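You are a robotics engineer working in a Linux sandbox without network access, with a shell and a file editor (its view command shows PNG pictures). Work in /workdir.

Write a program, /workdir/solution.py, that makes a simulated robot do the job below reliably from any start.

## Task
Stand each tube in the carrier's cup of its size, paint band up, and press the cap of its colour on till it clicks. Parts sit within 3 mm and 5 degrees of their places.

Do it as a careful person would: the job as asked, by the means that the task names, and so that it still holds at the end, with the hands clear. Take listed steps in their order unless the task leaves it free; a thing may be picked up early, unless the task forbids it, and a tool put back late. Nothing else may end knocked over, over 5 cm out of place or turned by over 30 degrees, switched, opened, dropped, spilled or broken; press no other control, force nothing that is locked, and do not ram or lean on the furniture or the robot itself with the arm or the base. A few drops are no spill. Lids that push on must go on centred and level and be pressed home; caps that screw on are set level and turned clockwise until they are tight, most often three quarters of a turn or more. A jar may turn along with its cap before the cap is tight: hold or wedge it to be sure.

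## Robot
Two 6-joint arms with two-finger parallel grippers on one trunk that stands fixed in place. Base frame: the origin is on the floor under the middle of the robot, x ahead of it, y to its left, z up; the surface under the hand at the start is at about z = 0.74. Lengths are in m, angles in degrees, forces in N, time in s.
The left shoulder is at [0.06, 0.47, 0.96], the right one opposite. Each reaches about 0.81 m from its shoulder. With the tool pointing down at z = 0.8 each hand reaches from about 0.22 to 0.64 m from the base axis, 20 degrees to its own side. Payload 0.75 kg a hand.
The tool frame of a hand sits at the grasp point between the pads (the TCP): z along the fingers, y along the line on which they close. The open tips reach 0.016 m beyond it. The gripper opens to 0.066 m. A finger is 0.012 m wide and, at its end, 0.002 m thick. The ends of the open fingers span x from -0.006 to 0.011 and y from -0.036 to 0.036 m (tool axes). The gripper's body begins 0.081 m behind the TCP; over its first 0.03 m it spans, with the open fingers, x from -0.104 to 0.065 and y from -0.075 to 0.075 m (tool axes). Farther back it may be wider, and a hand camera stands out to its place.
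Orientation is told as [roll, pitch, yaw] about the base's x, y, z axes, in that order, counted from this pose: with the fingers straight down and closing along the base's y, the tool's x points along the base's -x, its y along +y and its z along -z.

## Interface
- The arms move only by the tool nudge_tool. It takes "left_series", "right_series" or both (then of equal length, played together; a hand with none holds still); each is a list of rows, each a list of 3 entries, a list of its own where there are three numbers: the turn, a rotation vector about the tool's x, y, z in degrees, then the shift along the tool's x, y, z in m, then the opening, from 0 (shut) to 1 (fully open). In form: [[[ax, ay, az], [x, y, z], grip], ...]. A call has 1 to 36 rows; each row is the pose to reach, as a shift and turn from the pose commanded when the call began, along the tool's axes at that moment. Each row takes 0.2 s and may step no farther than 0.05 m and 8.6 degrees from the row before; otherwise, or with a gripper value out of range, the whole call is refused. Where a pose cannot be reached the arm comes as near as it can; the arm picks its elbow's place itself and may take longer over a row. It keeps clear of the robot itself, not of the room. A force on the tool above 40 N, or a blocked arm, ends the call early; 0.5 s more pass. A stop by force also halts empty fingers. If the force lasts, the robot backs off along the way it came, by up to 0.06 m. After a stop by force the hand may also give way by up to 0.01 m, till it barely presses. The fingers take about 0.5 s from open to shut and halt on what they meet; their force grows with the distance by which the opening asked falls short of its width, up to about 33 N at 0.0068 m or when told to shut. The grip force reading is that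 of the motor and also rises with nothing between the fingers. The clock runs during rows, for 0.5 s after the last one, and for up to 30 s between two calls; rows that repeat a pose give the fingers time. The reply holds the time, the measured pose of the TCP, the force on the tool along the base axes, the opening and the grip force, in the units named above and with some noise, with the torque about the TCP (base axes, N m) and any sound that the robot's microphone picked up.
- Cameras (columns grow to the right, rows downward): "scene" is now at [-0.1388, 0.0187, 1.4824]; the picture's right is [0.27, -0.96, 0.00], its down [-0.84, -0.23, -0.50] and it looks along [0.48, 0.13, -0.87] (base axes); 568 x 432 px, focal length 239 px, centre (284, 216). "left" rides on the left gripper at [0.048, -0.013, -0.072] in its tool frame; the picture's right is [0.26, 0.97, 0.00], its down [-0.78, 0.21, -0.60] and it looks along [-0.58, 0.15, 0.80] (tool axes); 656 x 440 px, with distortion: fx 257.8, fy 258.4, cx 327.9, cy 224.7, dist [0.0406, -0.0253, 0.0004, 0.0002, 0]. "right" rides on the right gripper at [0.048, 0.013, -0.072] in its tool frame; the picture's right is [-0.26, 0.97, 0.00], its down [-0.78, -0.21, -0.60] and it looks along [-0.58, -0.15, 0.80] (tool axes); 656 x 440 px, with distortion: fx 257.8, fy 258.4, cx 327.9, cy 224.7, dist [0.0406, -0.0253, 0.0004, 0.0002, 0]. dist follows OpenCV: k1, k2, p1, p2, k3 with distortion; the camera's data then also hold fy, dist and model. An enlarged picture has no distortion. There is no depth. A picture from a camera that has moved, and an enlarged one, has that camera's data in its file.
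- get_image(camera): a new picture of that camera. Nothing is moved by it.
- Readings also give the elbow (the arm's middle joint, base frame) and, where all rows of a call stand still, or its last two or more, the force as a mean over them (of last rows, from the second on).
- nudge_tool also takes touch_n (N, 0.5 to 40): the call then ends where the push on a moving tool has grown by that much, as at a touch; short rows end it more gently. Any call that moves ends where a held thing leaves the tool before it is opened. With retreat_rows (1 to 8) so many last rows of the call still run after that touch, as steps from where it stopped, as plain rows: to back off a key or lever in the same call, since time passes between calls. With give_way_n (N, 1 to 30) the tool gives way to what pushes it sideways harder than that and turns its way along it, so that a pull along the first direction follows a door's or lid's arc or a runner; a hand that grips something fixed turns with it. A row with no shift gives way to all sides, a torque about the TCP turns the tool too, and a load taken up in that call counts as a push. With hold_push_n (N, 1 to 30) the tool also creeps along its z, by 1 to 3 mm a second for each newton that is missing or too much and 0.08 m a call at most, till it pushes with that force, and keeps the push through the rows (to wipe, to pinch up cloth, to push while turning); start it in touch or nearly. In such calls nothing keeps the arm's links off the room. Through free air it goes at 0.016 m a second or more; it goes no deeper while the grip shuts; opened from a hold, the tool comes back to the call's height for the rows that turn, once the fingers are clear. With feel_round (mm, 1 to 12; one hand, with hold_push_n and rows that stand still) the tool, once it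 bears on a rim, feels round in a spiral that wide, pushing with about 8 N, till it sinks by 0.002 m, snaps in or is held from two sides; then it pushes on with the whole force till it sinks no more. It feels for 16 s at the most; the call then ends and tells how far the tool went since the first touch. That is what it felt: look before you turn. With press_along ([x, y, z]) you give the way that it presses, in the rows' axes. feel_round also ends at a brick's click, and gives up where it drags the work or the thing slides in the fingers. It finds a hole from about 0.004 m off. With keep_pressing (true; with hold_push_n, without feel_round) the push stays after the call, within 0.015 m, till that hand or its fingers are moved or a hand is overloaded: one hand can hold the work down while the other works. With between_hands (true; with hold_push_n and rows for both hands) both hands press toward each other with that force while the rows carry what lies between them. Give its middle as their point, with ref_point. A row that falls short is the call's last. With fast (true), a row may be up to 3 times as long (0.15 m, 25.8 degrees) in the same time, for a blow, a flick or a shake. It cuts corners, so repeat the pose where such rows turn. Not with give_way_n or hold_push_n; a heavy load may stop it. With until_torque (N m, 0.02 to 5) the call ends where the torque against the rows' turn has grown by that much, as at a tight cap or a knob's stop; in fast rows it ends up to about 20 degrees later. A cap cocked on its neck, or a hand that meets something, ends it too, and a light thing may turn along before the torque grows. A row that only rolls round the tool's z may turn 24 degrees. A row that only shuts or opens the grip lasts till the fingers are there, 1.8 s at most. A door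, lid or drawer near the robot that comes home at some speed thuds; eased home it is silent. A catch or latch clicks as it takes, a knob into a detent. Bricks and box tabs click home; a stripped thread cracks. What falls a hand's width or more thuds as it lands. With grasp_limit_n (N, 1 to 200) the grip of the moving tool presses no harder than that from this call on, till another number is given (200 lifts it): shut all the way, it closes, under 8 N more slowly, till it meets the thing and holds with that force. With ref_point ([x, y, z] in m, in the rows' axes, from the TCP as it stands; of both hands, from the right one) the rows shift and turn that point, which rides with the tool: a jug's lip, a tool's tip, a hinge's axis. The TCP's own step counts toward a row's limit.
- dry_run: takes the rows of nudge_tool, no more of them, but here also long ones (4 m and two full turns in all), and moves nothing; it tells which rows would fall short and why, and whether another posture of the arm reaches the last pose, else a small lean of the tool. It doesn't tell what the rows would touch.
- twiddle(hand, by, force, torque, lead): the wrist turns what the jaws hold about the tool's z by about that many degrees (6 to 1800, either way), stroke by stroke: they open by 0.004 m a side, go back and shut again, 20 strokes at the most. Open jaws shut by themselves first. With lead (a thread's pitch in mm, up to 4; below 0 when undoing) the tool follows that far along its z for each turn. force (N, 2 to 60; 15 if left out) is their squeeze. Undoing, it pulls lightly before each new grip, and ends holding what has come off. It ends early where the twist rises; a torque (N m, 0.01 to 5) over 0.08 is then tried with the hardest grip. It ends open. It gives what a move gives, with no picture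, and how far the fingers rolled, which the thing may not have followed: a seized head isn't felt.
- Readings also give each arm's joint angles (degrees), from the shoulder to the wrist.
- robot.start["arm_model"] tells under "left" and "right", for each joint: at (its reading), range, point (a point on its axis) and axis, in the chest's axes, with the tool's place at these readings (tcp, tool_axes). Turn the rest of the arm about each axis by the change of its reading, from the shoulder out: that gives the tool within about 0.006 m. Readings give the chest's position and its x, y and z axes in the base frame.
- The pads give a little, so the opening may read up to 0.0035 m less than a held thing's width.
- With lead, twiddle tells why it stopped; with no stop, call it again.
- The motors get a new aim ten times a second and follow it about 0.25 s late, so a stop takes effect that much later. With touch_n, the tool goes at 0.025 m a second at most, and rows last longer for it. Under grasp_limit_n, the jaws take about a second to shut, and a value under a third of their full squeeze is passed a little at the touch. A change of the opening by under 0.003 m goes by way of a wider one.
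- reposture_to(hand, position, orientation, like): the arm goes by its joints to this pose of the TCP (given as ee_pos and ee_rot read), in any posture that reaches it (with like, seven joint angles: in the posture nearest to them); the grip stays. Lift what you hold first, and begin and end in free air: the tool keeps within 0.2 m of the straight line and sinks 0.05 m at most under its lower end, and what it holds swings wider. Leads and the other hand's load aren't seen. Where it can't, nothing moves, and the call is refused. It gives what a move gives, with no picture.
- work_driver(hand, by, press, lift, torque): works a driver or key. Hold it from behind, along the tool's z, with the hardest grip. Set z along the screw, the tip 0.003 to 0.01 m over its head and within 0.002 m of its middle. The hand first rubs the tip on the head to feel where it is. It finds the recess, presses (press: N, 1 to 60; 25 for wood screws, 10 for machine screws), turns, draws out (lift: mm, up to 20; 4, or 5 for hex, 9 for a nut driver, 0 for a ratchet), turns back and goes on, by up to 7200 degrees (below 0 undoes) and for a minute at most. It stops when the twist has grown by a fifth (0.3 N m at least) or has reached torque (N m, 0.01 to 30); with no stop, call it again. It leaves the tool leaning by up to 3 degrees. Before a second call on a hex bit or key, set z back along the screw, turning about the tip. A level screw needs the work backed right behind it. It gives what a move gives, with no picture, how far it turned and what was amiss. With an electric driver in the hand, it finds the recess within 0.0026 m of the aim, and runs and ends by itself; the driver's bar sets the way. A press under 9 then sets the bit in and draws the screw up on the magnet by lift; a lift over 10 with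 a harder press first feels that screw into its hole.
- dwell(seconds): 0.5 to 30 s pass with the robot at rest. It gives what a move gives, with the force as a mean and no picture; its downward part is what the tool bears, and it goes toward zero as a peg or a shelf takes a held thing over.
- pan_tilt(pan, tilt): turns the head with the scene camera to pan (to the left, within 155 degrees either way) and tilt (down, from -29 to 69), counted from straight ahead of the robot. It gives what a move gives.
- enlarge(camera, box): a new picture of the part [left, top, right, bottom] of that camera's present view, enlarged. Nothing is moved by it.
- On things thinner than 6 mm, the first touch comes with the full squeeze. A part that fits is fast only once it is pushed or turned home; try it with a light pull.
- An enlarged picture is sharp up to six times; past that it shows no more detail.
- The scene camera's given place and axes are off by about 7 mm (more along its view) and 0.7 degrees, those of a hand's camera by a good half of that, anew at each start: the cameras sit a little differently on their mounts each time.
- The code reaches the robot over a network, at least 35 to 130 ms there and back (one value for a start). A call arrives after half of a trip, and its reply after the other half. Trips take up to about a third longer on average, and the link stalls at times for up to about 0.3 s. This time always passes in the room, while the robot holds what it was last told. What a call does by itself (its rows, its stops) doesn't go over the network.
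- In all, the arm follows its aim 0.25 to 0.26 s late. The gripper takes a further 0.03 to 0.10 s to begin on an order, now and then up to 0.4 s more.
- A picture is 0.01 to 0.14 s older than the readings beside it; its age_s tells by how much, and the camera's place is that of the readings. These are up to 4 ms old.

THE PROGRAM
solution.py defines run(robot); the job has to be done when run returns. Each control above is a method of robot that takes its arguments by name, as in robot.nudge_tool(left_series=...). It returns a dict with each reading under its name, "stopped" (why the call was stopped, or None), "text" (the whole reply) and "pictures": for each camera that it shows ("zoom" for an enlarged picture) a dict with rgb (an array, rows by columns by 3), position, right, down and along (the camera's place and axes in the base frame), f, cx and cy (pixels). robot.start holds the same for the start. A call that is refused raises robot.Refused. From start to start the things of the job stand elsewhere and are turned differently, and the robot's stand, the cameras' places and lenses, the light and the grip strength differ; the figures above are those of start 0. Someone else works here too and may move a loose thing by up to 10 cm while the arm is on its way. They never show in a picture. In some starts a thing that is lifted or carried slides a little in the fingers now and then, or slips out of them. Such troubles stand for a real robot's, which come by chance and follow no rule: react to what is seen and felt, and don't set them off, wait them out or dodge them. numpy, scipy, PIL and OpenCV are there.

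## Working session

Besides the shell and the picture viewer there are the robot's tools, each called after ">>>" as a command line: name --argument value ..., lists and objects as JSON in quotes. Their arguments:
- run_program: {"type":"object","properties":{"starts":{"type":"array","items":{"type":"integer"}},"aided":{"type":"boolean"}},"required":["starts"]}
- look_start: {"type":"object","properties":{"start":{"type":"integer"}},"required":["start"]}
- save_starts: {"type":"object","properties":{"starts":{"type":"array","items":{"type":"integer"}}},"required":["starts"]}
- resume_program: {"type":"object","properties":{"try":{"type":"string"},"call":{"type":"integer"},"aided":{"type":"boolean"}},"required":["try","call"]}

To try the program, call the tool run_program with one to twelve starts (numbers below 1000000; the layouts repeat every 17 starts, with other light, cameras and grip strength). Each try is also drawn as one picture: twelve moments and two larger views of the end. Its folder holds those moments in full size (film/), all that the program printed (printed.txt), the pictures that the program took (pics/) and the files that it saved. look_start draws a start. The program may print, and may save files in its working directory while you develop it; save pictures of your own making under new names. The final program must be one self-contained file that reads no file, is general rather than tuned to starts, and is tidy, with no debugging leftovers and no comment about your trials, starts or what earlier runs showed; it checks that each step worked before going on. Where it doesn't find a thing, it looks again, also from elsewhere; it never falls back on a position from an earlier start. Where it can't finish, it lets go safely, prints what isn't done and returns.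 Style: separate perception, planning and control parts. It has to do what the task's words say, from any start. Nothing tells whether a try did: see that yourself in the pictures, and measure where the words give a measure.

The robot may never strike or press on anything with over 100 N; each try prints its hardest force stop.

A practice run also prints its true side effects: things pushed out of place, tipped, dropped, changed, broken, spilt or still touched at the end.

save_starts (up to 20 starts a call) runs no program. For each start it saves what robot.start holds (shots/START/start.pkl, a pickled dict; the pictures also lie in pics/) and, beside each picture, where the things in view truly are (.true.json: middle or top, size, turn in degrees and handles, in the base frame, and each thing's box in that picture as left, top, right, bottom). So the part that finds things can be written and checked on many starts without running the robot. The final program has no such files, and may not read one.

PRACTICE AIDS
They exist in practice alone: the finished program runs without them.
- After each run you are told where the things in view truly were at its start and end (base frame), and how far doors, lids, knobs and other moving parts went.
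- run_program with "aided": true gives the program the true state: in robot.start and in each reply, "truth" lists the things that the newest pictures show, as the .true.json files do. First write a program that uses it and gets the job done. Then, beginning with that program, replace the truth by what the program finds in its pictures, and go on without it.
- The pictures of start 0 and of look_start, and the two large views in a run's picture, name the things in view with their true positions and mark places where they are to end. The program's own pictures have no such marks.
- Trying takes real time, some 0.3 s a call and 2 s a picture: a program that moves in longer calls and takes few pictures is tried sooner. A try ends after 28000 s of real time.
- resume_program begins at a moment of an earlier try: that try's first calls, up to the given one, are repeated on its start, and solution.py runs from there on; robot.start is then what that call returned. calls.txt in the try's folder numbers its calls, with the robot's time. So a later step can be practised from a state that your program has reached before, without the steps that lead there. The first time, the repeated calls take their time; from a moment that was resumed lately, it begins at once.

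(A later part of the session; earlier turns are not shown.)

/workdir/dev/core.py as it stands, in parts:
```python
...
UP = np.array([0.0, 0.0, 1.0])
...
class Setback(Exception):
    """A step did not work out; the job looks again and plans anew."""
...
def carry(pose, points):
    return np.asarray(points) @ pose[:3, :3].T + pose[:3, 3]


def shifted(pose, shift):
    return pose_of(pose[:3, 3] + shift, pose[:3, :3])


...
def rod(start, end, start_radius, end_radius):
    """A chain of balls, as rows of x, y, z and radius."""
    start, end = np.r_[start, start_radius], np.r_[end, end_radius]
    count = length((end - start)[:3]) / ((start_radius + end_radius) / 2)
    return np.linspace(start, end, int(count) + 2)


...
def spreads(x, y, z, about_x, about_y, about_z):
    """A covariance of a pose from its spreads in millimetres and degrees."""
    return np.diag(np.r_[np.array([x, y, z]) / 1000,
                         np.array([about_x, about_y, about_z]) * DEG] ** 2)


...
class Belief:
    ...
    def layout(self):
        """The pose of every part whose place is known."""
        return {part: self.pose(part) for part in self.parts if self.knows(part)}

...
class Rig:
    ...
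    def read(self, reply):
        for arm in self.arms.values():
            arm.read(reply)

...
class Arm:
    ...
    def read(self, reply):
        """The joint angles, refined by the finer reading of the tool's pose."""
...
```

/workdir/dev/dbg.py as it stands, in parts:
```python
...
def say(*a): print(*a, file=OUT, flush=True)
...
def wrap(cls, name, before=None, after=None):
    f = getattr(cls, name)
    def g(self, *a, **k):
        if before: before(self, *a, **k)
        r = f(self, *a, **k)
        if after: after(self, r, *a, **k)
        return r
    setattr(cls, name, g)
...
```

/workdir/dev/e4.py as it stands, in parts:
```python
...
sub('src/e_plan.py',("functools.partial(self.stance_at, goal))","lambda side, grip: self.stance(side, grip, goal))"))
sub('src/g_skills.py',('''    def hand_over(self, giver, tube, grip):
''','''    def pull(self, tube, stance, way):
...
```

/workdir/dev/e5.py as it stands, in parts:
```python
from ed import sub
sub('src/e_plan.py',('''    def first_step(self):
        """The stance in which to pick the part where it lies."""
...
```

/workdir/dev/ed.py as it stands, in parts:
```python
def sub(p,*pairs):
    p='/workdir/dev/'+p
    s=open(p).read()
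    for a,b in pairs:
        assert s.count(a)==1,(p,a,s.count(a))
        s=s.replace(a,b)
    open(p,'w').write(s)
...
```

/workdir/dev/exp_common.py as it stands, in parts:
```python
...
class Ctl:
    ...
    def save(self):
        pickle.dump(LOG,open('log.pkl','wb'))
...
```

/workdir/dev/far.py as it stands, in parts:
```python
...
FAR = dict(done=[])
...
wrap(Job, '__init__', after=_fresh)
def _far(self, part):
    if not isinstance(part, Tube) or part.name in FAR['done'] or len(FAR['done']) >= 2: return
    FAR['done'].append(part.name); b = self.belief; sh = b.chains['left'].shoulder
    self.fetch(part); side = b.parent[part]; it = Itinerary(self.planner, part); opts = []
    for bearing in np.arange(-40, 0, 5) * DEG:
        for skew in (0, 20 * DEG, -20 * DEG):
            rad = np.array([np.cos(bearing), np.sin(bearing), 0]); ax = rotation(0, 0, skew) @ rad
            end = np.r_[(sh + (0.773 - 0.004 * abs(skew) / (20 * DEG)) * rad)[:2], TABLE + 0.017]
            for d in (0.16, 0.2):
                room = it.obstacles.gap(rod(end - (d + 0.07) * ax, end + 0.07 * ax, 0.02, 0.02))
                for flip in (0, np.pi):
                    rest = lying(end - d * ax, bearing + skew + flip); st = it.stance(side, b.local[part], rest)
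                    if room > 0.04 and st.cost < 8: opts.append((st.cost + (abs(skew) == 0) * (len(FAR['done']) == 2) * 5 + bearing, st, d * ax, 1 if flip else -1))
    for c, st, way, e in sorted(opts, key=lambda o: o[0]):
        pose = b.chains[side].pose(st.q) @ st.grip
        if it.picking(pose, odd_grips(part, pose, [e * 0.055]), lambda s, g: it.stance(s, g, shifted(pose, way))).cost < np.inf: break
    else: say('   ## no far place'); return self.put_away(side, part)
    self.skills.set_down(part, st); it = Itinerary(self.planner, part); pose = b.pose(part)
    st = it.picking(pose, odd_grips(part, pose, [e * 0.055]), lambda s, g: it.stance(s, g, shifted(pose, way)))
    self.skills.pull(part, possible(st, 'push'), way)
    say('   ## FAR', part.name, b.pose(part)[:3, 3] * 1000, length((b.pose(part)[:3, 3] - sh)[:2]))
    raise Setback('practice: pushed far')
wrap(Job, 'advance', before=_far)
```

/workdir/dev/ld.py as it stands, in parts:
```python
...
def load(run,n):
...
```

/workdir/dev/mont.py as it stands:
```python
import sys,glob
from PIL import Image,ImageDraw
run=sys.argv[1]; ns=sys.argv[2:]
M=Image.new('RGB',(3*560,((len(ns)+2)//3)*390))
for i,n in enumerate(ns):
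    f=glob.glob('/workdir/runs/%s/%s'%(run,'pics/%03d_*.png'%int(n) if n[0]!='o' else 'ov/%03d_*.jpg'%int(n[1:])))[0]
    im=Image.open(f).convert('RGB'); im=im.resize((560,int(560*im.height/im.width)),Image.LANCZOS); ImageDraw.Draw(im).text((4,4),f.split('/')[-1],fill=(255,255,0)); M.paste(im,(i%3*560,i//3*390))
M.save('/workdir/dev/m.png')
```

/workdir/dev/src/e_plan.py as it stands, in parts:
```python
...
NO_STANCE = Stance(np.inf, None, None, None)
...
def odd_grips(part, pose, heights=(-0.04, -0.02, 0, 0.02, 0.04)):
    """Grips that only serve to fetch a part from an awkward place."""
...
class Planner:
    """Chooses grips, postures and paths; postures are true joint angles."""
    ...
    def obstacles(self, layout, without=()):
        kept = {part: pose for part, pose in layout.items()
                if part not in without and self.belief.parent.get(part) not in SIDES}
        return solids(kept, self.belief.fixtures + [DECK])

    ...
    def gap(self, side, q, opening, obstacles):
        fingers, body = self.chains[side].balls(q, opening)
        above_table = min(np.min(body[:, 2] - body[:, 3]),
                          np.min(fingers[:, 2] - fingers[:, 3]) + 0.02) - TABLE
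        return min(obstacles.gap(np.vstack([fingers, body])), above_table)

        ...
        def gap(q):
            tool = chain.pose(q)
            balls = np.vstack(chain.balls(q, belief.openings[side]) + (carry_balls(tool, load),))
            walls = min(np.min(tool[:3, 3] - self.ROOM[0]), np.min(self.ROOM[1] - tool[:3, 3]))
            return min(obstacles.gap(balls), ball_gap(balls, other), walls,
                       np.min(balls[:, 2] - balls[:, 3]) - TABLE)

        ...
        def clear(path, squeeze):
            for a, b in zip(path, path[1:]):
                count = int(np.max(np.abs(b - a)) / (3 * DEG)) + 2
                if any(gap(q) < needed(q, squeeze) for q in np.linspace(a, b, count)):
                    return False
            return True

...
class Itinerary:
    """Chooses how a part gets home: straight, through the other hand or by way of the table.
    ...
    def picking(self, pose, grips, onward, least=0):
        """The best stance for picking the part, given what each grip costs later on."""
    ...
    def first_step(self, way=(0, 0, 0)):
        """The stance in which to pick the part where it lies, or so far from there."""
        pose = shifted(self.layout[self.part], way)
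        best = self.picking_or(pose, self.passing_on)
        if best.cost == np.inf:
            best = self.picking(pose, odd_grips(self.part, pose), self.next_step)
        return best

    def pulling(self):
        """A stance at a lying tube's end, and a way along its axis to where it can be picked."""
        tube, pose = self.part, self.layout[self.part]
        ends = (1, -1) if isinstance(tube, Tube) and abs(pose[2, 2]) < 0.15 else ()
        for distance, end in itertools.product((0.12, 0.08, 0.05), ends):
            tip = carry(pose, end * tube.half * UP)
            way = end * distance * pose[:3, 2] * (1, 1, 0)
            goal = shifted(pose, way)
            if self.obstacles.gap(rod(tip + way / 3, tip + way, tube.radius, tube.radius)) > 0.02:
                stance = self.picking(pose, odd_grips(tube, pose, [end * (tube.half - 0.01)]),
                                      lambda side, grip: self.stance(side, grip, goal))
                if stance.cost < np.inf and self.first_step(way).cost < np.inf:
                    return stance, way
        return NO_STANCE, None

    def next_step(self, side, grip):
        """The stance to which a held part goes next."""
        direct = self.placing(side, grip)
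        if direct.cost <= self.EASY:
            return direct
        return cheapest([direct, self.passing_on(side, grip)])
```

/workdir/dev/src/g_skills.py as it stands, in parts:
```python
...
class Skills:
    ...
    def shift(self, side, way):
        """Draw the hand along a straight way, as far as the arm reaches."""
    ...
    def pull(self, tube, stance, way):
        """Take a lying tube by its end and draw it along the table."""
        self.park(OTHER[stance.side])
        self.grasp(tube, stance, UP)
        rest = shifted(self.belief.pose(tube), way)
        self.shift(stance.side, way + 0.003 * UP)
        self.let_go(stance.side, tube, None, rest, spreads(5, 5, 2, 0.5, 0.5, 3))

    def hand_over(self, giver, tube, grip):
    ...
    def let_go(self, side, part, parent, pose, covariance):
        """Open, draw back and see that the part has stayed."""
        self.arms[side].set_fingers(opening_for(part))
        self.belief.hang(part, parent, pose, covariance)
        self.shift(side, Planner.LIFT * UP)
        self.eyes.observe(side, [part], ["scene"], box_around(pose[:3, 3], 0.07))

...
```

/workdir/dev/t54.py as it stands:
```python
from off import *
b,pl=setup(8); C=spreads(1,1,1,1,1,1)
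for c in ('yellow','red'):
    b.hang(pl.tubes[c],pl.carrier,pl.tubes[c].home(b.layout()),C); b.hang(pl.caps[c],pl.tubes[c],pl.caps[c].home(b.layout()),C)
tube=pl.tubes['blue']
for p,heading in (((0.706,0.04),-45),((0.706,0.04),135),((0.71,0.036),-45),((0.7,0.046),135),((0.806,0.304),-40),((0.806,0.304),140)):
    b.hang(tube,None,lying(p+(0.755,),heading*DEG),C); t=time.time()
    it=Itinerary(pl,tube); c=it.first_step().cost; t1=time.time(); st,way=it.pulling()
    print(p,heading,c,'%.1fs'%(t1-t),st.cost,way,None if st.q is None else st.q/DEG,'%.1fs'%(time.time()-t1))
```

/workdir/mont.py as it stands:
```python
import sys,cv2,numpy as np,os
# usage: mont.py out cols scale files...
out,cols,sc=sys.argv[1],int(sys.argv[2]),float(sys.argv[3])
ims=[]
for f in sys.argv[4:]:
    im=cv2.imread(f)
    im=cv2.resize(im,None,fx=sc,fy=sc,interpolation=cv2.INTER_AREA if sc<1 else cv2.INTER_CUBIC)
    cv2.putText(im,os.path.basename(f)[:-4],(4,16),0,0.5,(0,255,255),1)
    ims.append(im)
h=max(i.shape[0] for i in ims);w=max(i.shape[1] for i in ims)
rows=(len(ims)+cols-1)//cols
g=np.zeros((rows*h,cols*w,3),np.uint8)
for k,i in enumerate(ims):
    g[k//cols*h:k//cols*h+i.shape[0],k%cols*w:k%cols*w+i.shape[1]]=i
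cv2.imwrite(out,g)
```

```bash
cd /workdir/dev; export OMP_NUM_THREADS=1; sed -n 128,142p ../runs/046_start178/out.txt | cut -c1-190; sed -n 150,160p ../runs/046_start178/out.txt | cut -c1-190; echo; sed -n 131,170p ../runs/046_start188/out.txt | grep -v "scene.*cap\|scene.*\(yellow\|red\|blue\)" | cut -c1-190; echo; sed -n 303,317p ../runs/046_start188/out.txt | cut -c1-190; ls ../runs/046_start188/ov | awk -F_ '($1>185 && $1<215) || ($1>405 && $1<442)' | tr '\n' ' '; ls ../runs/046_start178/ov | awk -F_ '($1>203 && $1<225)' | tr '\n' ' '
```

```text
203 [228s cpu 36] pick yellow tube 
203 [228s cpu 36] grasp yellow tube  
     210 left yellow tube found n 152 share 0.85 sur 0.3 innov [ 0.22 -0.6   0.15] err [ 1.28 -1.77  0.87] tilt 90/90.2
      step 211 miss [-0.12  0.75 -0.12] turn [ 0.12 -0.04 -0.24] F [-5.4, 2.6, 1.7]
     213 left yellow tube found n 200 share 0.85 sur 0.8 innov [ 0.44 -0.53 -0.4 ] err [ 1.41 -1.78  0.77] tilt 90/90.2
      step 214 miss [ 0.1   1.7  -1.28] turn [0.06 0.17 0.63] F [-4.5, 1.3, 2.8]
     216 left yellow tube found n 209 share 0.81 sur 0.9 innov [0.06 0.14 0.43] err [ 1.38 -1.82  0.81] tilt 90/90.2
      step 217 miss [ 0.63 -0.93  3.93] turn [-0.21 -0.19 -0.06] F [-8.2, 3.6, 7.1]
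      poor 222 left yellow tube seen 0.20 share 0.07 surprise 0.4
     222 left yellow tube hidden n 42 share 0.07 sur 0.4 innov [-0.28  0.53  0.03] err [-10.89 -25.9   64.54] tilt 90/90.5
222 [252s cpu 36] note yellow tube the yellow tube isn't seen where it was
222 [252s cpu 36] take_stock
222 [252s cpu 36] back_off left
   ## STOP 223 nudge_tool stopped in row 1 (left hand): the held thing left the tool; the commanded pose is now the measured one
223 [253s cpu 36] note  the left arm was stopped: stopped in row 1 (left hand): the held thing left the tool; the commanded pose is now the measured one
     239 scene red tube found n 236 share 0.91 sur 0.9 innov [ 0.99  0.14 -1.04] err [-0.25  0.33 -0.69] tilt 90/90.0
     240 scene blue tube found n 260 share 0.81 sur 0.8 innov [ 0.64  0.41 -0.78] err [ 0.92  1.91 -0.62] tilt 90/89.4
     239 scene green tube found n 284 share 0.85 sur 0.4 innov [ 0.09  0.11 -0.13] err [ 0.02  0.69 -0.63] tilt 90/90.0
     234 scene yellow cap found n 58 share 0.88 sur 0.7 innov [ 0.03  0.06 -0.27] err [-1.29 -2.05  0.47] tilt 0/0.1
     241 scene red cap found n 65 share 0.97 sur 0.4 innov [-0.05 -0.02 -0.02] err [-3.01 -0.63 -0.01] tilt 0/0.0
     242 scene blue cap found n 73 share 0.97 sur 0.6 innov [-0.04 -0.09  0.07] err [-2.21 -1.09  0.14] tilt 0/0.4
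     242 scene green cap found n 82 share 0.91 sur 0.7 innov [-0.   -0.07 -0.02] err [-1.32 -0.27 -0.15] tilt 0/0.1
242 [273s cpu 42] advance yellow tube
242 [273s cpu 42] fetch yellow tube
242 [277s cpu 47] pick yellow tube 
242 [277s cpu 47] grasp yellow tube  

184 [220s cpu 33] inspect green tube
184 [220s cpu 33] overlook left 
     190 left carrier hidden n 146 share 0.93 sur 1.2 innov [2.03 1.9  1.82] err [-4.75  2.18 -0.  ] tilt 0/0.1
     190 left green tube found n 282 share 0.83 sur 1.6 innov [ 5.35 -0.15 -0.78] err [-5.66  3.35  1.08] tilt 90/90.2
190 [230s cpu 34] pull green tube  
190 [230s cpu 34] grasp green tube  
     197 left green tube found n 274 share 0.82 sur 1.6 innov [-1.15  0.79 -0.4 ] err [-5.75  3.31  1.15] tilt 90/90.2
      step 198 miss [-0.69 -0.6  -0.11] turn [-0.06 -0.   -0.27] F [-4.5, 3.4, 2.0]
     200 left green tube found n 274 share 0.85 sur 0.5 innov [-0.21  0.02  0.02] err [-5.78  3.31  1.16] tilt 90/90.2
      step 201 miss [-1.14  1.05 -1.58] turn [-0.15  0.25  0.18] F [-7.7, 4.0, 2.3]
     203 left green tube found n 268 share 0.85 sur 1.9 innov [-0.43  0.3   0.49] err [-5.86  3.35  1.2 ] tilt 90/90.1
      step 204 miss [ 1.36 -1.43  6.33] turn [-0.57 -0.13  0.09] F [-9.5, 4.5, 4.7]
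207 [249s cpu 34] let_go left green tube   
      poor 212 left green tube seen 0.57 share 0.60 surprise 1.6
      poor 212 left green tube seen 0.60 share 0.59 surprise 0.9
     212 left green tube missing WIDE n 137 share 0.59 sur 0.9 innov [ 7.47  0.09 -2.91] err [-63.42   6.52   4.41] tilt 90/90.3
      poor 213 scene green tube seen 0.40 share 0.23 surprise 2.1
      poor 213 scene green tube seen 0.08 share 0.87 surprise 4.6
     213 scene green tube missing WIDE n 23 share 0.87 sur 4.6 innov [47.05 -6.44  7.69] err [-63.42   6.52   4.41] tilt 90/90.3
213 [255s cpu 34] note green tube the green tube isn't seen where it was
213 [255s cpu 34] take_stock
213 [255s cpu 34] back_off left
213 [255s cpu 34] back_off right
213 [255s cpu 34] survey
     220 scene carrier found n 459 share 0.93 sur 0.9 innov [-1.54 -0.06  1.81] err [-4.78  2.27  0.01] tilt 0/0.1
      poor 223 scene green tube seen 1.00 share 0.32 surprise 0.4
      poor 223 scene green tube seen 1.00 share 0.90 surprise 4.7
     223 scene green tube missing WIDE n 284 share 0.90 sur 4.7 innov [53.59 -4.74  0.71] err [-63.42   6.52   4.41] tilt 90/90.3
   search green tube True [701.77 143.19 754.68] err [-1.23  3.19 -2.32] tilt 90/90.2
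     223 scene green tube found n 284 share 0.90 sur 0.1 innov [ 0.13  0.04 -0.1 ] err [-1.11  3.2  -2.43] tilt 90/90.2
226 [274s cpu 42] advance green tube
226 [274s cpu 42] fetch green tube
226 [274s cpu 43] pick green tube 

406 [464s cpu 50] pull blue tube  
406 [464s cpu 50] grasp blue tube  
     420 left blue tube found n 222 share 0.79 sur 1.5 innov [-0.28 -1.14  0.45] err [-4.11  3.07 -1.41] tilt 90/90.2
      step 421 miss [-0.31  0.42  0.31] turn [ 0.13  0.38 -0.04] F [-2.0, 2.0, 1.3]
     423 left blue tube found n 252 share 0.79 sur 0.4 innov [ 0.12  0.02 -0.19] err [-4.06  3.08 -1.46] tilt 90/90.2
      step 424 miss [-0.15  0.35 -0.03] turn [-0.16 -0.14  0.07] F [-2.4, 1.7, 2.5]
     426 left blue tube found n 248 share 0.79 sur 0.8 innov [0.07 0.09 0.04] err [-4.08  3.1  -1.45] tilt 90/90.2
      step 427 miss [-0.16 -0.14  2.15] turn [ 0.1   0.08 -0.02] F [-5.3, 2.6, 6.3]
   ## MOVED 434 green tube [0.627, 0.067, 0.813] -> [0.64, 0.061, 0.814] 165.0 3
   ## MOVED 434 green cap [0.627, 0.067, 0.871] -> [0.643, 0.06, 0.871] -68.0 3
434 [488s cpu 51] let_go left blue tube   
      poor 439 left blue tube seen 1.00 share 0.40 surprise 2.7
      poor 439 left blue tube seen 1.00 share 0.33 surprise 0.8
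     439 left blue tube missing WIDE n 254 share 0.33 sur 0.8 innov [-3.39  1.3   2.7 ] err [30.18 14.87 -1.62] tilt 90/90.2
440 [495s cpu 51] note blue tube the blue tube isn't seen where it was
190_left.jpg 197_left.jpg 200_left.jpg 203_left.jpg 212_left.jpg 213_scene.jpg 406_scene.jpg 420_left.jpg 423_left.jpg 426_left.jpg 439_left.jpg 210_left.jpg 213_left.jpg 216_left.jpg 222_left.jpg 
```

```bash
cd /workdir/dev; export OMP_NUM_THREADS=1; python3 mont.py 046_start188 o197 o203 o212 o213 o426 o439; cp m.png m1.png; python3 mont.py 046_start178 o213 o216 o222; python3 - <<'EOF'
from PIL import Image
a=Image.open('/workdir/dev/m1.png'); b=Image.open('/workdir/dev/m.png'); M=Image.new('RGB',(a.width,a.height+b.height)); M.paste(a,(0,0)); M.paste(b,(0,a.height)); M.save('/workdir/dev/m.png')
import pickle,numpy as np
for run,lo,hi in (('046_start188',201,211),('046_start178',214,224),('046_start188',427,436)):
    L=pickle.load(open('/workdir/runs/%s/log.pkl'%run,'rb'))
    for c in L['calls']:
        if lo<=c['n']<=hi and 'left_ee_pos' in c['r']:
            r=c['r']; t=[x for x in r.get('truth',[]) if 'banded' in x['name'] and x['centre'][0]>0.55 and x['centre'][2]<0.8]
            print(c['n'],c['name'],np.round(c['kw'].get('position',[]),4),r['left_ee_pos'],r['left_ee_rot'],'F',r['left_contact_force'],'w',r['left_gripper_width'],r['left_grip_force'],r['left_joint angles'],[x['centre'] for x in t])
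    print()
EOF
```

```text
201 reposture_to [0.7168 0.1472 0.7965] [0.7116, 0.1543, 0.7794] [-33.2, -40.1, 21.5] F [-7.7, 4.0, 2.3] w 0.0551 0.2 [26.4, 65.3, 0.0, 49.1, -7.0, 15.5, 41.3] [[0.765, 0.138, 0.758]]
202 dwell [] [0.7118, 0.154, 0.7796] [-33.3, -40.2, 21.6] F [-6.7, 3.8, 2.7] w 0.0551 0.0 [26.4, 65.4, 0.0, 49.0, -7.0, 15.5, 41.3] [[0.765, 0.138, 0.758]]
204 reposture_to [0.719  0.1494 0.7837] [0.7142, 0.1522, 0.7737] [-34.0, -40.3, 22.0] F [-9.5, 4.5, 4.7] w 0.0551 0.0 [26.4, 66.8, 0.0, 47.4, -6.6, 15.1, 41.1] [[0.765, 0.138, 0.758]]
205 nudge_tool [] [0.7144, 0.1517, 0.7712] [-33.9, -40.7, 21.9] F [-4.7, 1.2, 3.3] w 0.0342 32.4 [26.4, 67.2, 0.0, 47.3, -7.4, 14.7, 41.6] [[0.765, 0.135, 0.757]]
206 reposture_to [0.6913 0.1453 0.8085] [0.6851, 0.1546, 0.7721] [-34.2, -40.0, 22.5] F [5.9, -4.1, -4.4] w 0.0342 33.7 [27.5, 60.5, 0.0, 61.1, -18.5, 8.3, 54.3] [[0.736, 0.137, 0.758]]
207 reposture_to [0.6579 0.1456 0.8036] [0.6523, 0.1555, 0.7702] [-33.4, -39.3, 21.7] F [3.6, -3.1, -7.2] w 0.0342 32.7 [29.0, 55.2, 0.0, 72.2, -49.9, 4.5, 86.6] [[0.704, 0.14, 0.757]]
208 nudge_tool [] [0.6521, 0.1518, 0.7749] [-34.1, -39.7, 21.5] F [2.5, -3.1, -4.3] w 0.0551 0.1 [29.2, 54.9, 0.0, 72.4, -52.0, 4.0, 88.5] [[0.703, 0.14, 0.757]]
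209 reposture_to [0.6591 0.1487 0.8345] [0.6531, 0.1517, 0.8057] [-34.2, -40.4, 21.6] F [2.9, -2.8, -2.8] w 0.0551 0.1 [29.2, 51.2, 0.0, 73.3, -36.1, 5.8, 72.2] [[0.703, 0.14, 0.757]]
210 reposture_to [0.66   0.1519 0.8651] [0.6534, 0.1515, 0.8365] [-34.5, -40.4, 21.9] F [4.5, -3.2, -2.1] w 0.0551 0.0 [29.2, 47.7, 0.0, 73.6, -24.2, 8.5, 60.4] [[0.703, 0.14, 0.757]]
211 dwell [] [0.6534, 0.1519, 0.8367] [-34.4, -40.5, 21.8] F [4.3, -3.0, -3.5] w 0.0551 0.1 [29.2, 47.7, 0.0, 73.6, -24.5, 8.5, 60.6] [[0.703, 0.14, 0.757]]

214 reposture_to [0.6907 0.1432 0.79  ] [0.6858, 0.1502, 0.7736] [8.4, -46.3, -51.2] F [-4.5, 1.3, 2.8] w 0.0402 0.0 [23.8, 62.5, 0.0, 54.2, 34.0, 20.9, -51.2] [[0.708, 0.107, 0.75]]
215 dwell [] [0.6861, 0.1493, 0.7744] [8.4, -46.4, -51.3] F [-5.2, 2.0, 2.0] w 0.0402 0.1 [23.9, 62.6, 0.0, 54.1, 34.1, 20.8, -51.2] [[0.708, 0.107, 0.75]]
217 reposture_to [0.6939 0.1481 0.7771] [0.6865, 0.1479, 0.7653] [8.6, -46.7, -51.9] F [-8.2, 3.6, 7.1] w 0.0404 0.1 [23.8, 64.0, 0.0, 53.2, 36.3, 20.5, -53.9] [[0.708, 0.107, 0.75]]
218 nudge_tool [] [0.6873, 0.1478, 0.7639] [8.7, -46.7, -52.2] F [-6.1, 2.5, 2.4] w 0.0192 31.6 [23.8, 64.4, 0.0, 52.8, 36.5, 20.6, -54.2] [[0.709, 0.107, 0.75]]
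219 reposture_to [0.6945 0.1439 0.8287] [0.6875, 0.1478, 0.7936] [8.9, -46.4, -52.5] F [5.9, -2.3, -4.6] w 0.0192 31.7 [23.8, 60.9, 0.0, 53.7, 32.2, 22.9, -50.0] [[0.71, 0.108, 0.779]]
220 reposture_to [0.6929 0.1443 0.8588] [0.6871, 0.1456, 0.8267] [8.7, -47.2, -52.8] F [6.2, -2.1, -2.5] w 0.0202 0.0 [23.8, 57.3, 0.0, 54.5, 31.3, 25.0, -48.6] [[0.705, 0.124, 0.764]]
221 dwell [] [0.6869, 0.1456, 0.827] [8.6, -47.2, -52.8] F [6.9, -2.6, -2.5] w 0.0 21.9 [23.8, 57.2, 0.0, 54.5, 31.3, 25.1, -48.6] [[0.721, 0.13, 0.75]]
223 nudge_tool [] [0.6865, 0.1452, 0.8268] [8.5, -47.4, -52.8] F [4.7, -2.2, -0.6] w 0.0 22.7 [23.8, 57.2, 0.0, 54.7, 32.0, 24.9, -49.3] [[0.721, 0.13, 0.75]]
224 reposture_to [0.6929 0.1427 0.853 ] [0.6866, 0.1452, 0.827] [8.6, -47.5, -52.9] F [1.7, -0.4, 0.1] w 0.0 22.7 [23.8, 57.2, 0.0, 54.7, 32.1, 24.9, -49.4] [[0.721, 0.13, 0.75]]

427 reposture_to [0.5024 0.1678 0.7607] [0.4972, 0.1716, 0.7553] [8.8, -42.0, -7.7] F [-5.3, 2.6, 6.3] w 0.0493 0.1 [45.8, 43.1, 0.0, 98.8, -77.5, 32.7, 107.8] [[0.562, 0.159, 0.755]]
428 nudge_tool [] [0.4979, 0.171, 0.7542] [8.5, -42.3, -7.6] F [-1.9, 1.6, 2.5] w 0.0292 32.8 [45.8, 43.3, 0.0, 98.8, -78.4, 32.6, 108.9] [[0.563, 0.158, 0.755]]
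429 reposture_to [0.5331 0.1658 0.7625] [0.5255, 0.1669, 0.7548] [8.2, -42.4, -7.5] F [-4.7, 3.1, 3.6] w 0.0292 32.8 [43.6, 45.9, 0.0, 92.7, -74.4, 31.8, 102.0] [[0.59, 0.154, 0.755]]
430 reposture_to [0.5633 0.1632 0.7646] [0.5559, 0.1647, 0.7553] [7.9, -43.0, -7.7] F [-5.1, 2.8, 3.2] w 0.0292 33.1 [41.3, 48.8, 0.0, 86.3, -71.0, 31.1, 95.7] [[0.619, 0.153, 0.755]]
431 reposture_to [0.5929 0.1601 0.7673] [0.5853, 0.1618, 0.7566] [7.7, -42.9, -7.9] F [-4.3, 2.4, 2.0] w 0.0292 32.7 [39.1, 52.1, 0.0, 78.7, -64.6, 30.9, 86.5] [[0.648, 0.15, 0.755]]
432 reposture_to [0.6223 0.1577 0.7699] [0.614, 0.1586, 0.7572] [7.5, -43.1, -7.9] F [-3.6, 2.2, 2.2] w 0.0292 32.8 [37.4, 56.0, 0.0, 70.1, -58.3, 31.7, 77.8] [[0.676, 0.148, 0.755]]
433 reposture_to [0.6521 0.1544 0.773 ] [0.6435, 0.1559, 0.7579] [7.4, -43.7, -8.1] F [-5.7, 3.7, 1.1] w 0.0292 33.2 [35.8, 60.6, 0.0, 60.4, -52.2, 33.1, 69.0] [[0.705, 0.145, 0.755]]
434 reposture_to [0.6813 0.151  0.7764] [0.667, 0.143, 0.7592] [7.5, -43.8, -9.5] F [-13.4, 7.5, 4.5] w 0.0292 32.7 [35.2, 66.5, 0.0, 47.7, -44.6, 36.4, 58.6] [[0.727, 0.132, 0.755]]
435 nudge_tool [] [0.6683, 0.144, 0.7602] [7.7, -43.6, -9.5] F [-10.0, 4.7, 3.0] w 0.05 0.0 [35.1, 66.6, 0.0, 47.2, -43.9, 36.8, 57.7] [[0.727, 0.129, 0.755]]
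436 reposture_to [0.6747 0.1395 0.8212] [0.6695, 0.1443, 0.79] [7.4, -43.8, -9.3] F [5.5, -4.5, -3.9] w 0.05 0.2 [35.0, 63.0, 0.0, 48.4, -41.8, 38.3, 55.2] [[0.727, 0.129, 0.755]]
```

View /workdir/dev/m.png

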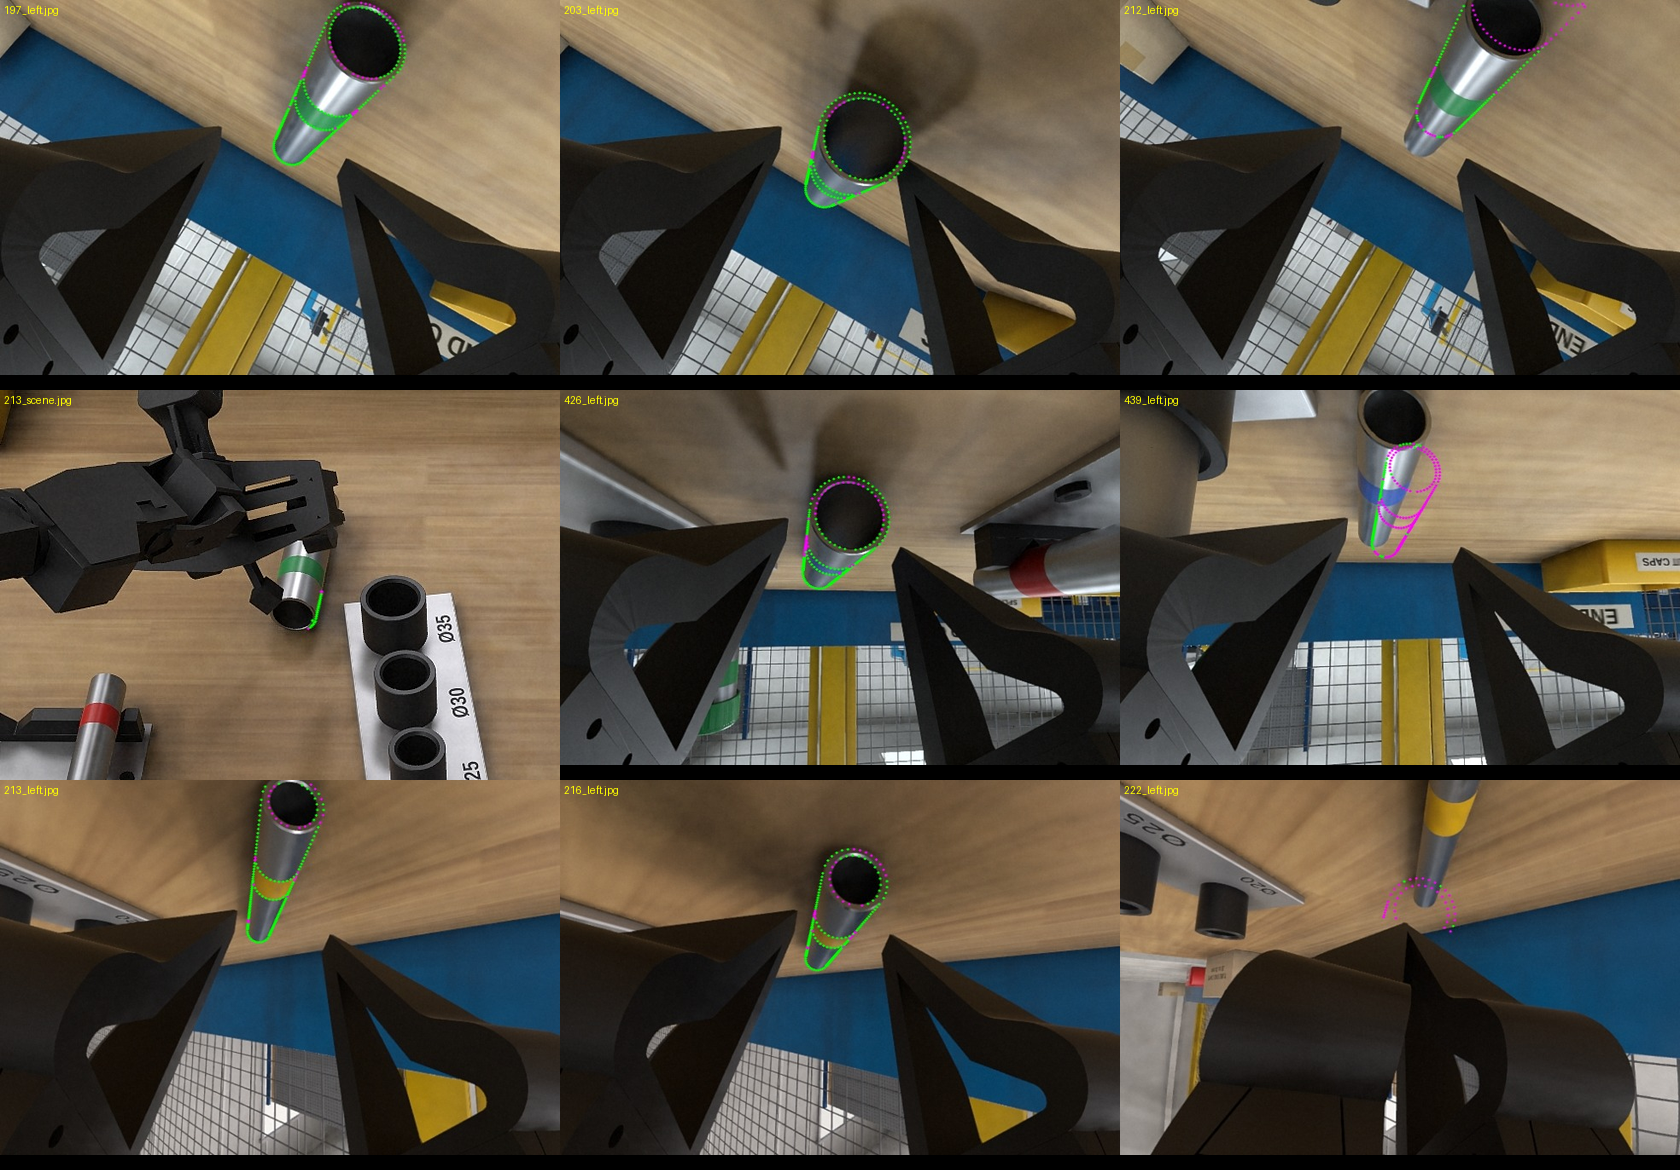

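```bash
cd /workdir/dev; export OMP_NUM_THREADS=1 OPENBLAS_NUM_THREADS=1; python3 - <<'EOF'
import re
s=open('src/e_plan.py').read()
a=s.index('    def pulling(self):'); b=s.index('    def next_step(self, side, grip):')
s=s[:a]+'''    def drawing(self, way, side, grip):
        """The stance at the part as it lies, if the hand can go along the way from there."""
        tool = self.planner.chains[side].pose(self.stance(side, grip, self.layout[self.part]).q)
        return self.planner.stance(side, self.part, grip, tool @ grip, self.obstacles,
                                   way / Planner.LIFT)

    def pulling(self):
        """A stance at a lying tube's end, and a way along its axis to where it can be picked."""
        tube, pose = self.part, self.layout[self.part]
        ends = (1, -1) if isinstance(tube, Tube) and abs(pose[2, 2]) < 0.15 else ()
        for distance, end in itertools.product((0.1, 0.07, 0.04), ends):
            tip = carry(pose, end * tube.half * UP)
            way = end * distance * pose[:3, 2] * (1, 1, 0)
            if self.obstacles.gap(rod(tip + way / 2, tip + way, tube.radius, tube.radius)) > 0.02:
                stance = self.picking(pose, odd_grips(tube, pose, [end * (tube.half - 0.01)]),
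                                      functools.partial(self.drawing, way))
                if stance.cost < np.inf and self.first_step(way).cost < np.inf:
                    return stance, way
        return NO_STANCE, None

'''+s[b:]
open('src/e_plan.py','w').write(s)
from ed import sub
sub('src/g_skills.py',('''        rest = shifted(self.belief.pose(tube), way)
        self.shift(stance.side, way + 0.003 * UP)
        self.let_go(stance.side, tube, None, rest, spreads(5, 5, 2, 0.5, 0.5, 3))
''','''        self.shift(stance.side, way + 0.003 * UP)
        self.let_go(stance.side, tube, None, self.belief.pose(tube), spreads(5, 5, 3, 2, 2, 3))
'''))
s=open('far.py').read()
s=s.replace("lambda s, g: it.stance(s, g, shifted(pose, way))).cost < np.inf: break","lambda s, g: clear(it, pose, way, s, g)).cost < np.inf: break")
s=s.replace("lambda s, g: it.stance(s, g, shifted(pose, way)))\n","lambda s, g: clear(it, pose, way, s, g))\n")
s=s.replace("def _far(self, part):","""def clear(it, pose, way, s, g):
    held = it.planner.chains[s].pose(it.stance(s, g, pose).q) @ g
    return max((it.planner.stance(s, it.part, g, shifted(held, k * way), it.obstacles) for k in (0.5, 0.75, 1)), key=lambda o: o.cost)
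def _far(self, part):""")
s=s.replace("    raise Setback('practice: pushed far')","    FAR['force'] = part\n    raise Setback('practice: pushed far')")
s+='''
_first = Itinerary.first_step
def _first_step(self, way=(0, 0, 0)):
    return NO_STANCE if FAR.get('force') is self.part and not np.any(way) else _first(self, way)
Itinerary.first_step = _first_step
def _pulled(self, *a): FAR['force'] = None
wrap(Skills, 'pull', before=_pulled)
def _no_pull(self, r): 
    if r[1] is None: say('   ## no pull'); FAR['force'] = None
wrap(Itinerary, 'pulling', after=_no_pull)
'''
open('far.py','w').write(s)
EOF
python3 build.py; python3 t54.py; python3 build.py far.py
```

```text
(0.706, 0.04) -45 inf 0.0s 19.52981732584621 [-0.03  0.03 -0.  ] [ 34.67  67.56  47.45 -20.99  18.07  -1.49] 2.7s
(0.706, 0.04) 135 inf 0.0s 19.52981732584621 [-0.03  0.03  0.  ] [ 34.67  67.56  47.45 -20.99  18.07  -1.49] 0.2s
(0.71, 0.036) -45 inf 0.0s inf None None 0.0s
(0.7, 0.046) 135 inf 0.0s 13.340354683559202 [-0.05  0.05  0.  ] [ 29.6   67.24  46.27  26.52  24.88 -35.38] 0.1s
(0.806, 0.304) -40 25.250533226674108 1.4s 17.3203060199531 [-0.03  0.03 -0.  ] [  7.8   66.25  50.22  32.44  18.71 -67.22] 2.4s
(0.806, 0.304) 140 18.812063623558913 0.1s 17.32030601995309 [-0.03  0.03  0.  ] [  7.8   66.25  50.22  32.44  18.71 -67.22] 0.1s
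```

>>> run_program --starts '[188,195,194,190]' --aided true

```text
start 188: the program ran to its end; ended at 721 s after 764 calls; force stops 0; side effects: none; picture: runs/047_start188/film.png
truly, at the start (base frame, m): tube carrier middle [0.524, 0.045, 0.763], turned 9.0 degrees; yellow banded tube middle [0.49, 0.392, 0.766], turned -90.0 degrees; red banded tube middle [0.49, 0.264, 0.77], turned -90.0 degrees; blue banded tube middle [0.49, 0.456, 0.773], turned -90.0 degrees; green banded tube middle [0.49, 0.328, 0.777], turned -90.0 degrees; end cap middle [0.513, -0.096, 0.75], turned -36.0 degrees; end cap middle [0.433, -0.069, 0.75], turned -14.0 degrees; end cap middle [0.423, -0.214, 0.75], turned 63.0 degrees; end cap middle [0.39, -0.149, 0.75], turned -85.0 degrees
truly, at the end (base frame, m): tube carrier middle [0.525, 0.045, 0.763], turned 9.0 degrees; yellow banded tube middle [0.42, 0.035, 0.813], turned 38.0 degrees; red banded tube middle [0.484, 0.046, 0.813], turned -133.0 degrees; blue banded tube middle [0.554, 0.056, 0.813], turned -132.0 degrees; green banded tube middle [0.628, 0.068, 0.813], turned -142.0 degrees; end cap middle [0.42, 0.035, 0.871], turned -8.0 degrees; end cap middle [0.484, 0.046, 0.871], turned -15.0 degrees; end cap middle [0.554, 0.056, 0.871], turned 72.0 degrees; end cap middle [0.628, 0.068, 0.871], turned -66.0 degrees
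Setback: the yellow cap isn't seen where it was
All tubes stand and all caps clicked.

start 195: the program crashed; ended at 1377 s after 1383 calls; force stops 0; side effects: none; picture: runs/047_start195/film.png
truly, at the start (base frame, m): tube carrier middle [0.566, 0.005, 0.763], turned 157.0 degrees; yellow banded tube middle [0.39, 0.342, 0.766], turned -90.0 degrees; red banded tube middle [0.39, 0.214, 0.77], turned -90.0 degrees; blue banded tube middle [0.39, 0.406, 0.773], turned -90.0 degrees; green banded tube middle [0.39, 0.278, 0.777], turned -90.0 degrees; end cap middle [0.494, -0.139, 0.75], turned -143.0 degrees; end cap middle [0.271, -0.12, 0.75], turned -142.0 degrees; end cap middle [0.371, -0.087, 0.75], turned 62.0 degrees; end cap middle [0.313, 0.025, 0.75], turned 60.0 degrees
truly, at the end (base frame, m): tube carrier middle [0.566, 0.004, 0.763], turned 157.0 degrees; yellow banded tube middle [0.479, -0.102, 0.75], turned 49.0 degrees; red banded tube middle [0.601, -0.017, 0.813], turned -156.0 degrees; blue banded tube middle [0.536, 0.011, 0.813], turned -166.0 degrees; green banded tube middle [0.467, 0.041, 0.813], turned -109.0 degrees; end cap middle [0.49, -0.144, 0.75], turned -142.0 degrees; end cap middle [0.601, -0.017, 0.871], turned 111.0 degrees; end cap middle [0.536, 0.011, 0.871], turned 78.0 degrees; end cap middle [0.467, 0.041, 0.871], turned -121.0 degrees; bench bin middle [0.808, 0.465, 0.77], turned -90.0 degrees
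Setback: the right arm was stopped: stopped (right hand): the held thing left the tool; the commanded pose is now the measured one
Setback: the left hand doesn't hold the yellow tube
Setback: the yellow tube isn't seen where it was
Setback: the green tube isn't seen where it was
Setback: the left arm was stopped: stopped (left hand): the held thing left the tool; the commanded pose is now the measured one
Setback: the green cap isn't seen where it was
Setback: the yellow tube isn't seen where it was
Setback: the yellow tube isn't seen where it was
Setback: the yellow tube isn't seen where it was
Setback: the yellow tube isn't seen where it was
Setback: the yellow tube isn't seen where it was
Setback: there is no way to take the yellow tube to its place
Setback: there is no way to take the yellow tube to its place
Setback: there is no way to take the yellow tube to its place
Setback: the yellow tube isn't seen where it was
too many setbacks (practice limit)

start 194: the program ran to its end; ended at 804 s after 843 calls; force stops 0; side effects: none; picture: runs/047_start194/film.png
truly, at the start (base frame, m): tube carrier middle [0.496, -0.014, 0.763], turned 178.0 degrees; yellow banded tube middle [0.39, 0.292, 0.766], turned -90.0 degrees; red banded tube middle [0.39, 0.164, 0.77], turned -90.0 degrees; blue banded tube middle [0.39, 0.356, 0.773], turned -90.0 degrees; green banded tube middle [0.39, 0.228, 0.777], turned -90.0 degrees; end cap middle [0.509, -0.113, 0.75], turned -153.0 degrees; end cap middle [0.463, -0.196, 0.75], turned 102.0 degrees; end cap middle [0.458, -0.294, 0.75], turned 28.0 degrees; end cap middle [0.571, -0.219, 0.75], turned -45.0 degrees
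truly, at the end (base frame, m): tube carrier middle [0.496, -0.014, 0.763], turned 178.0 degrees; yellow banded tube middle [0.6, -0.023, 0.813], turned 158.0 degrees; red banded tube middle [0.535, -0.021, 0.813], turned -92.0 degrees; blue banded tube middle [0.465, -0.019, 0.813], turned -141.0 degrees; green banded tube middle [0.39, -0.017, 0.813], turned -142.0 degrees; end cap middle [0.6, -0.023, 0.871], turned -115.0 degrees; end cap middle [0.535, -0.021, 0.871], turned -160.0 degrees; end cap middle [0.465, -0.019, 0.871], turned -154.0 degrees; end cap middle [0.39, -0.017, 0.871], turned 4.0 degrees
Setback: there is no way to push
Setback: the red tube isn't seen where it was
All tubes stand and all caps clicked.

start 190: the program ran to its end; ended at 746 s after 834 calls; force stops 0; side effects: none; picture: runs/047_start190/film.png
truly, at the start (base frame, m): tube carrier middle [0.534, -0.013, 0.763], turned -177.0 degrees; yellow banded tube middle [0.39, 0.342, 0.766], turned -90.0 degrees; red banded tube middle [0.39, 0.214, 0.77], turned -90.0 degrees; blue banded tube middle [0.39, 0.406, 0.773], turned -90.0 degrees; green banded tube middle [0.39, 0.278, 0.777], turned -90.0 degrees; end cap middle [0.365, -0.272, 0.75], turned 3.0 degrees; end cap middle [0.325, 0.089, 0.75], turned 157.0 degrees; end cap middle [0.438, -0.216, 0.75], turned 90.0 degrees; end cap middle [0.468, -0.288, 0.75], turned -145.0 degrees
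truly, at the end (base frame, m): tube carrier middle [0.539, -0.019, 0.763], turned -174.0 degrees; yellow banded tube middle [0.644, -0.013, 0.813], turned 3.0 degrees; red banded tube middle [0.579, -0.021, 0.813], turned -113.0 degrees; blue banded tube middle [0.509, -0.028, 0.813], turned -134.0 degrees; green banded tube middle [0.435, -0.037, 0.813], turned -143.0 degrees; end cap middle [0.644, -0.013, 0.871], turned 12.0 degrees; end cap middle [0.579, -0.021, 0.871], turned 93.0 degrees; end cap middle [0.509, -0.028, 0.871], turned -122.0 degrees; end cap middle [0.435, -0.037, 0.871], turned 91.0 degrees
Setback: there is no way to push
All tubes stand and all caps clicked.
```

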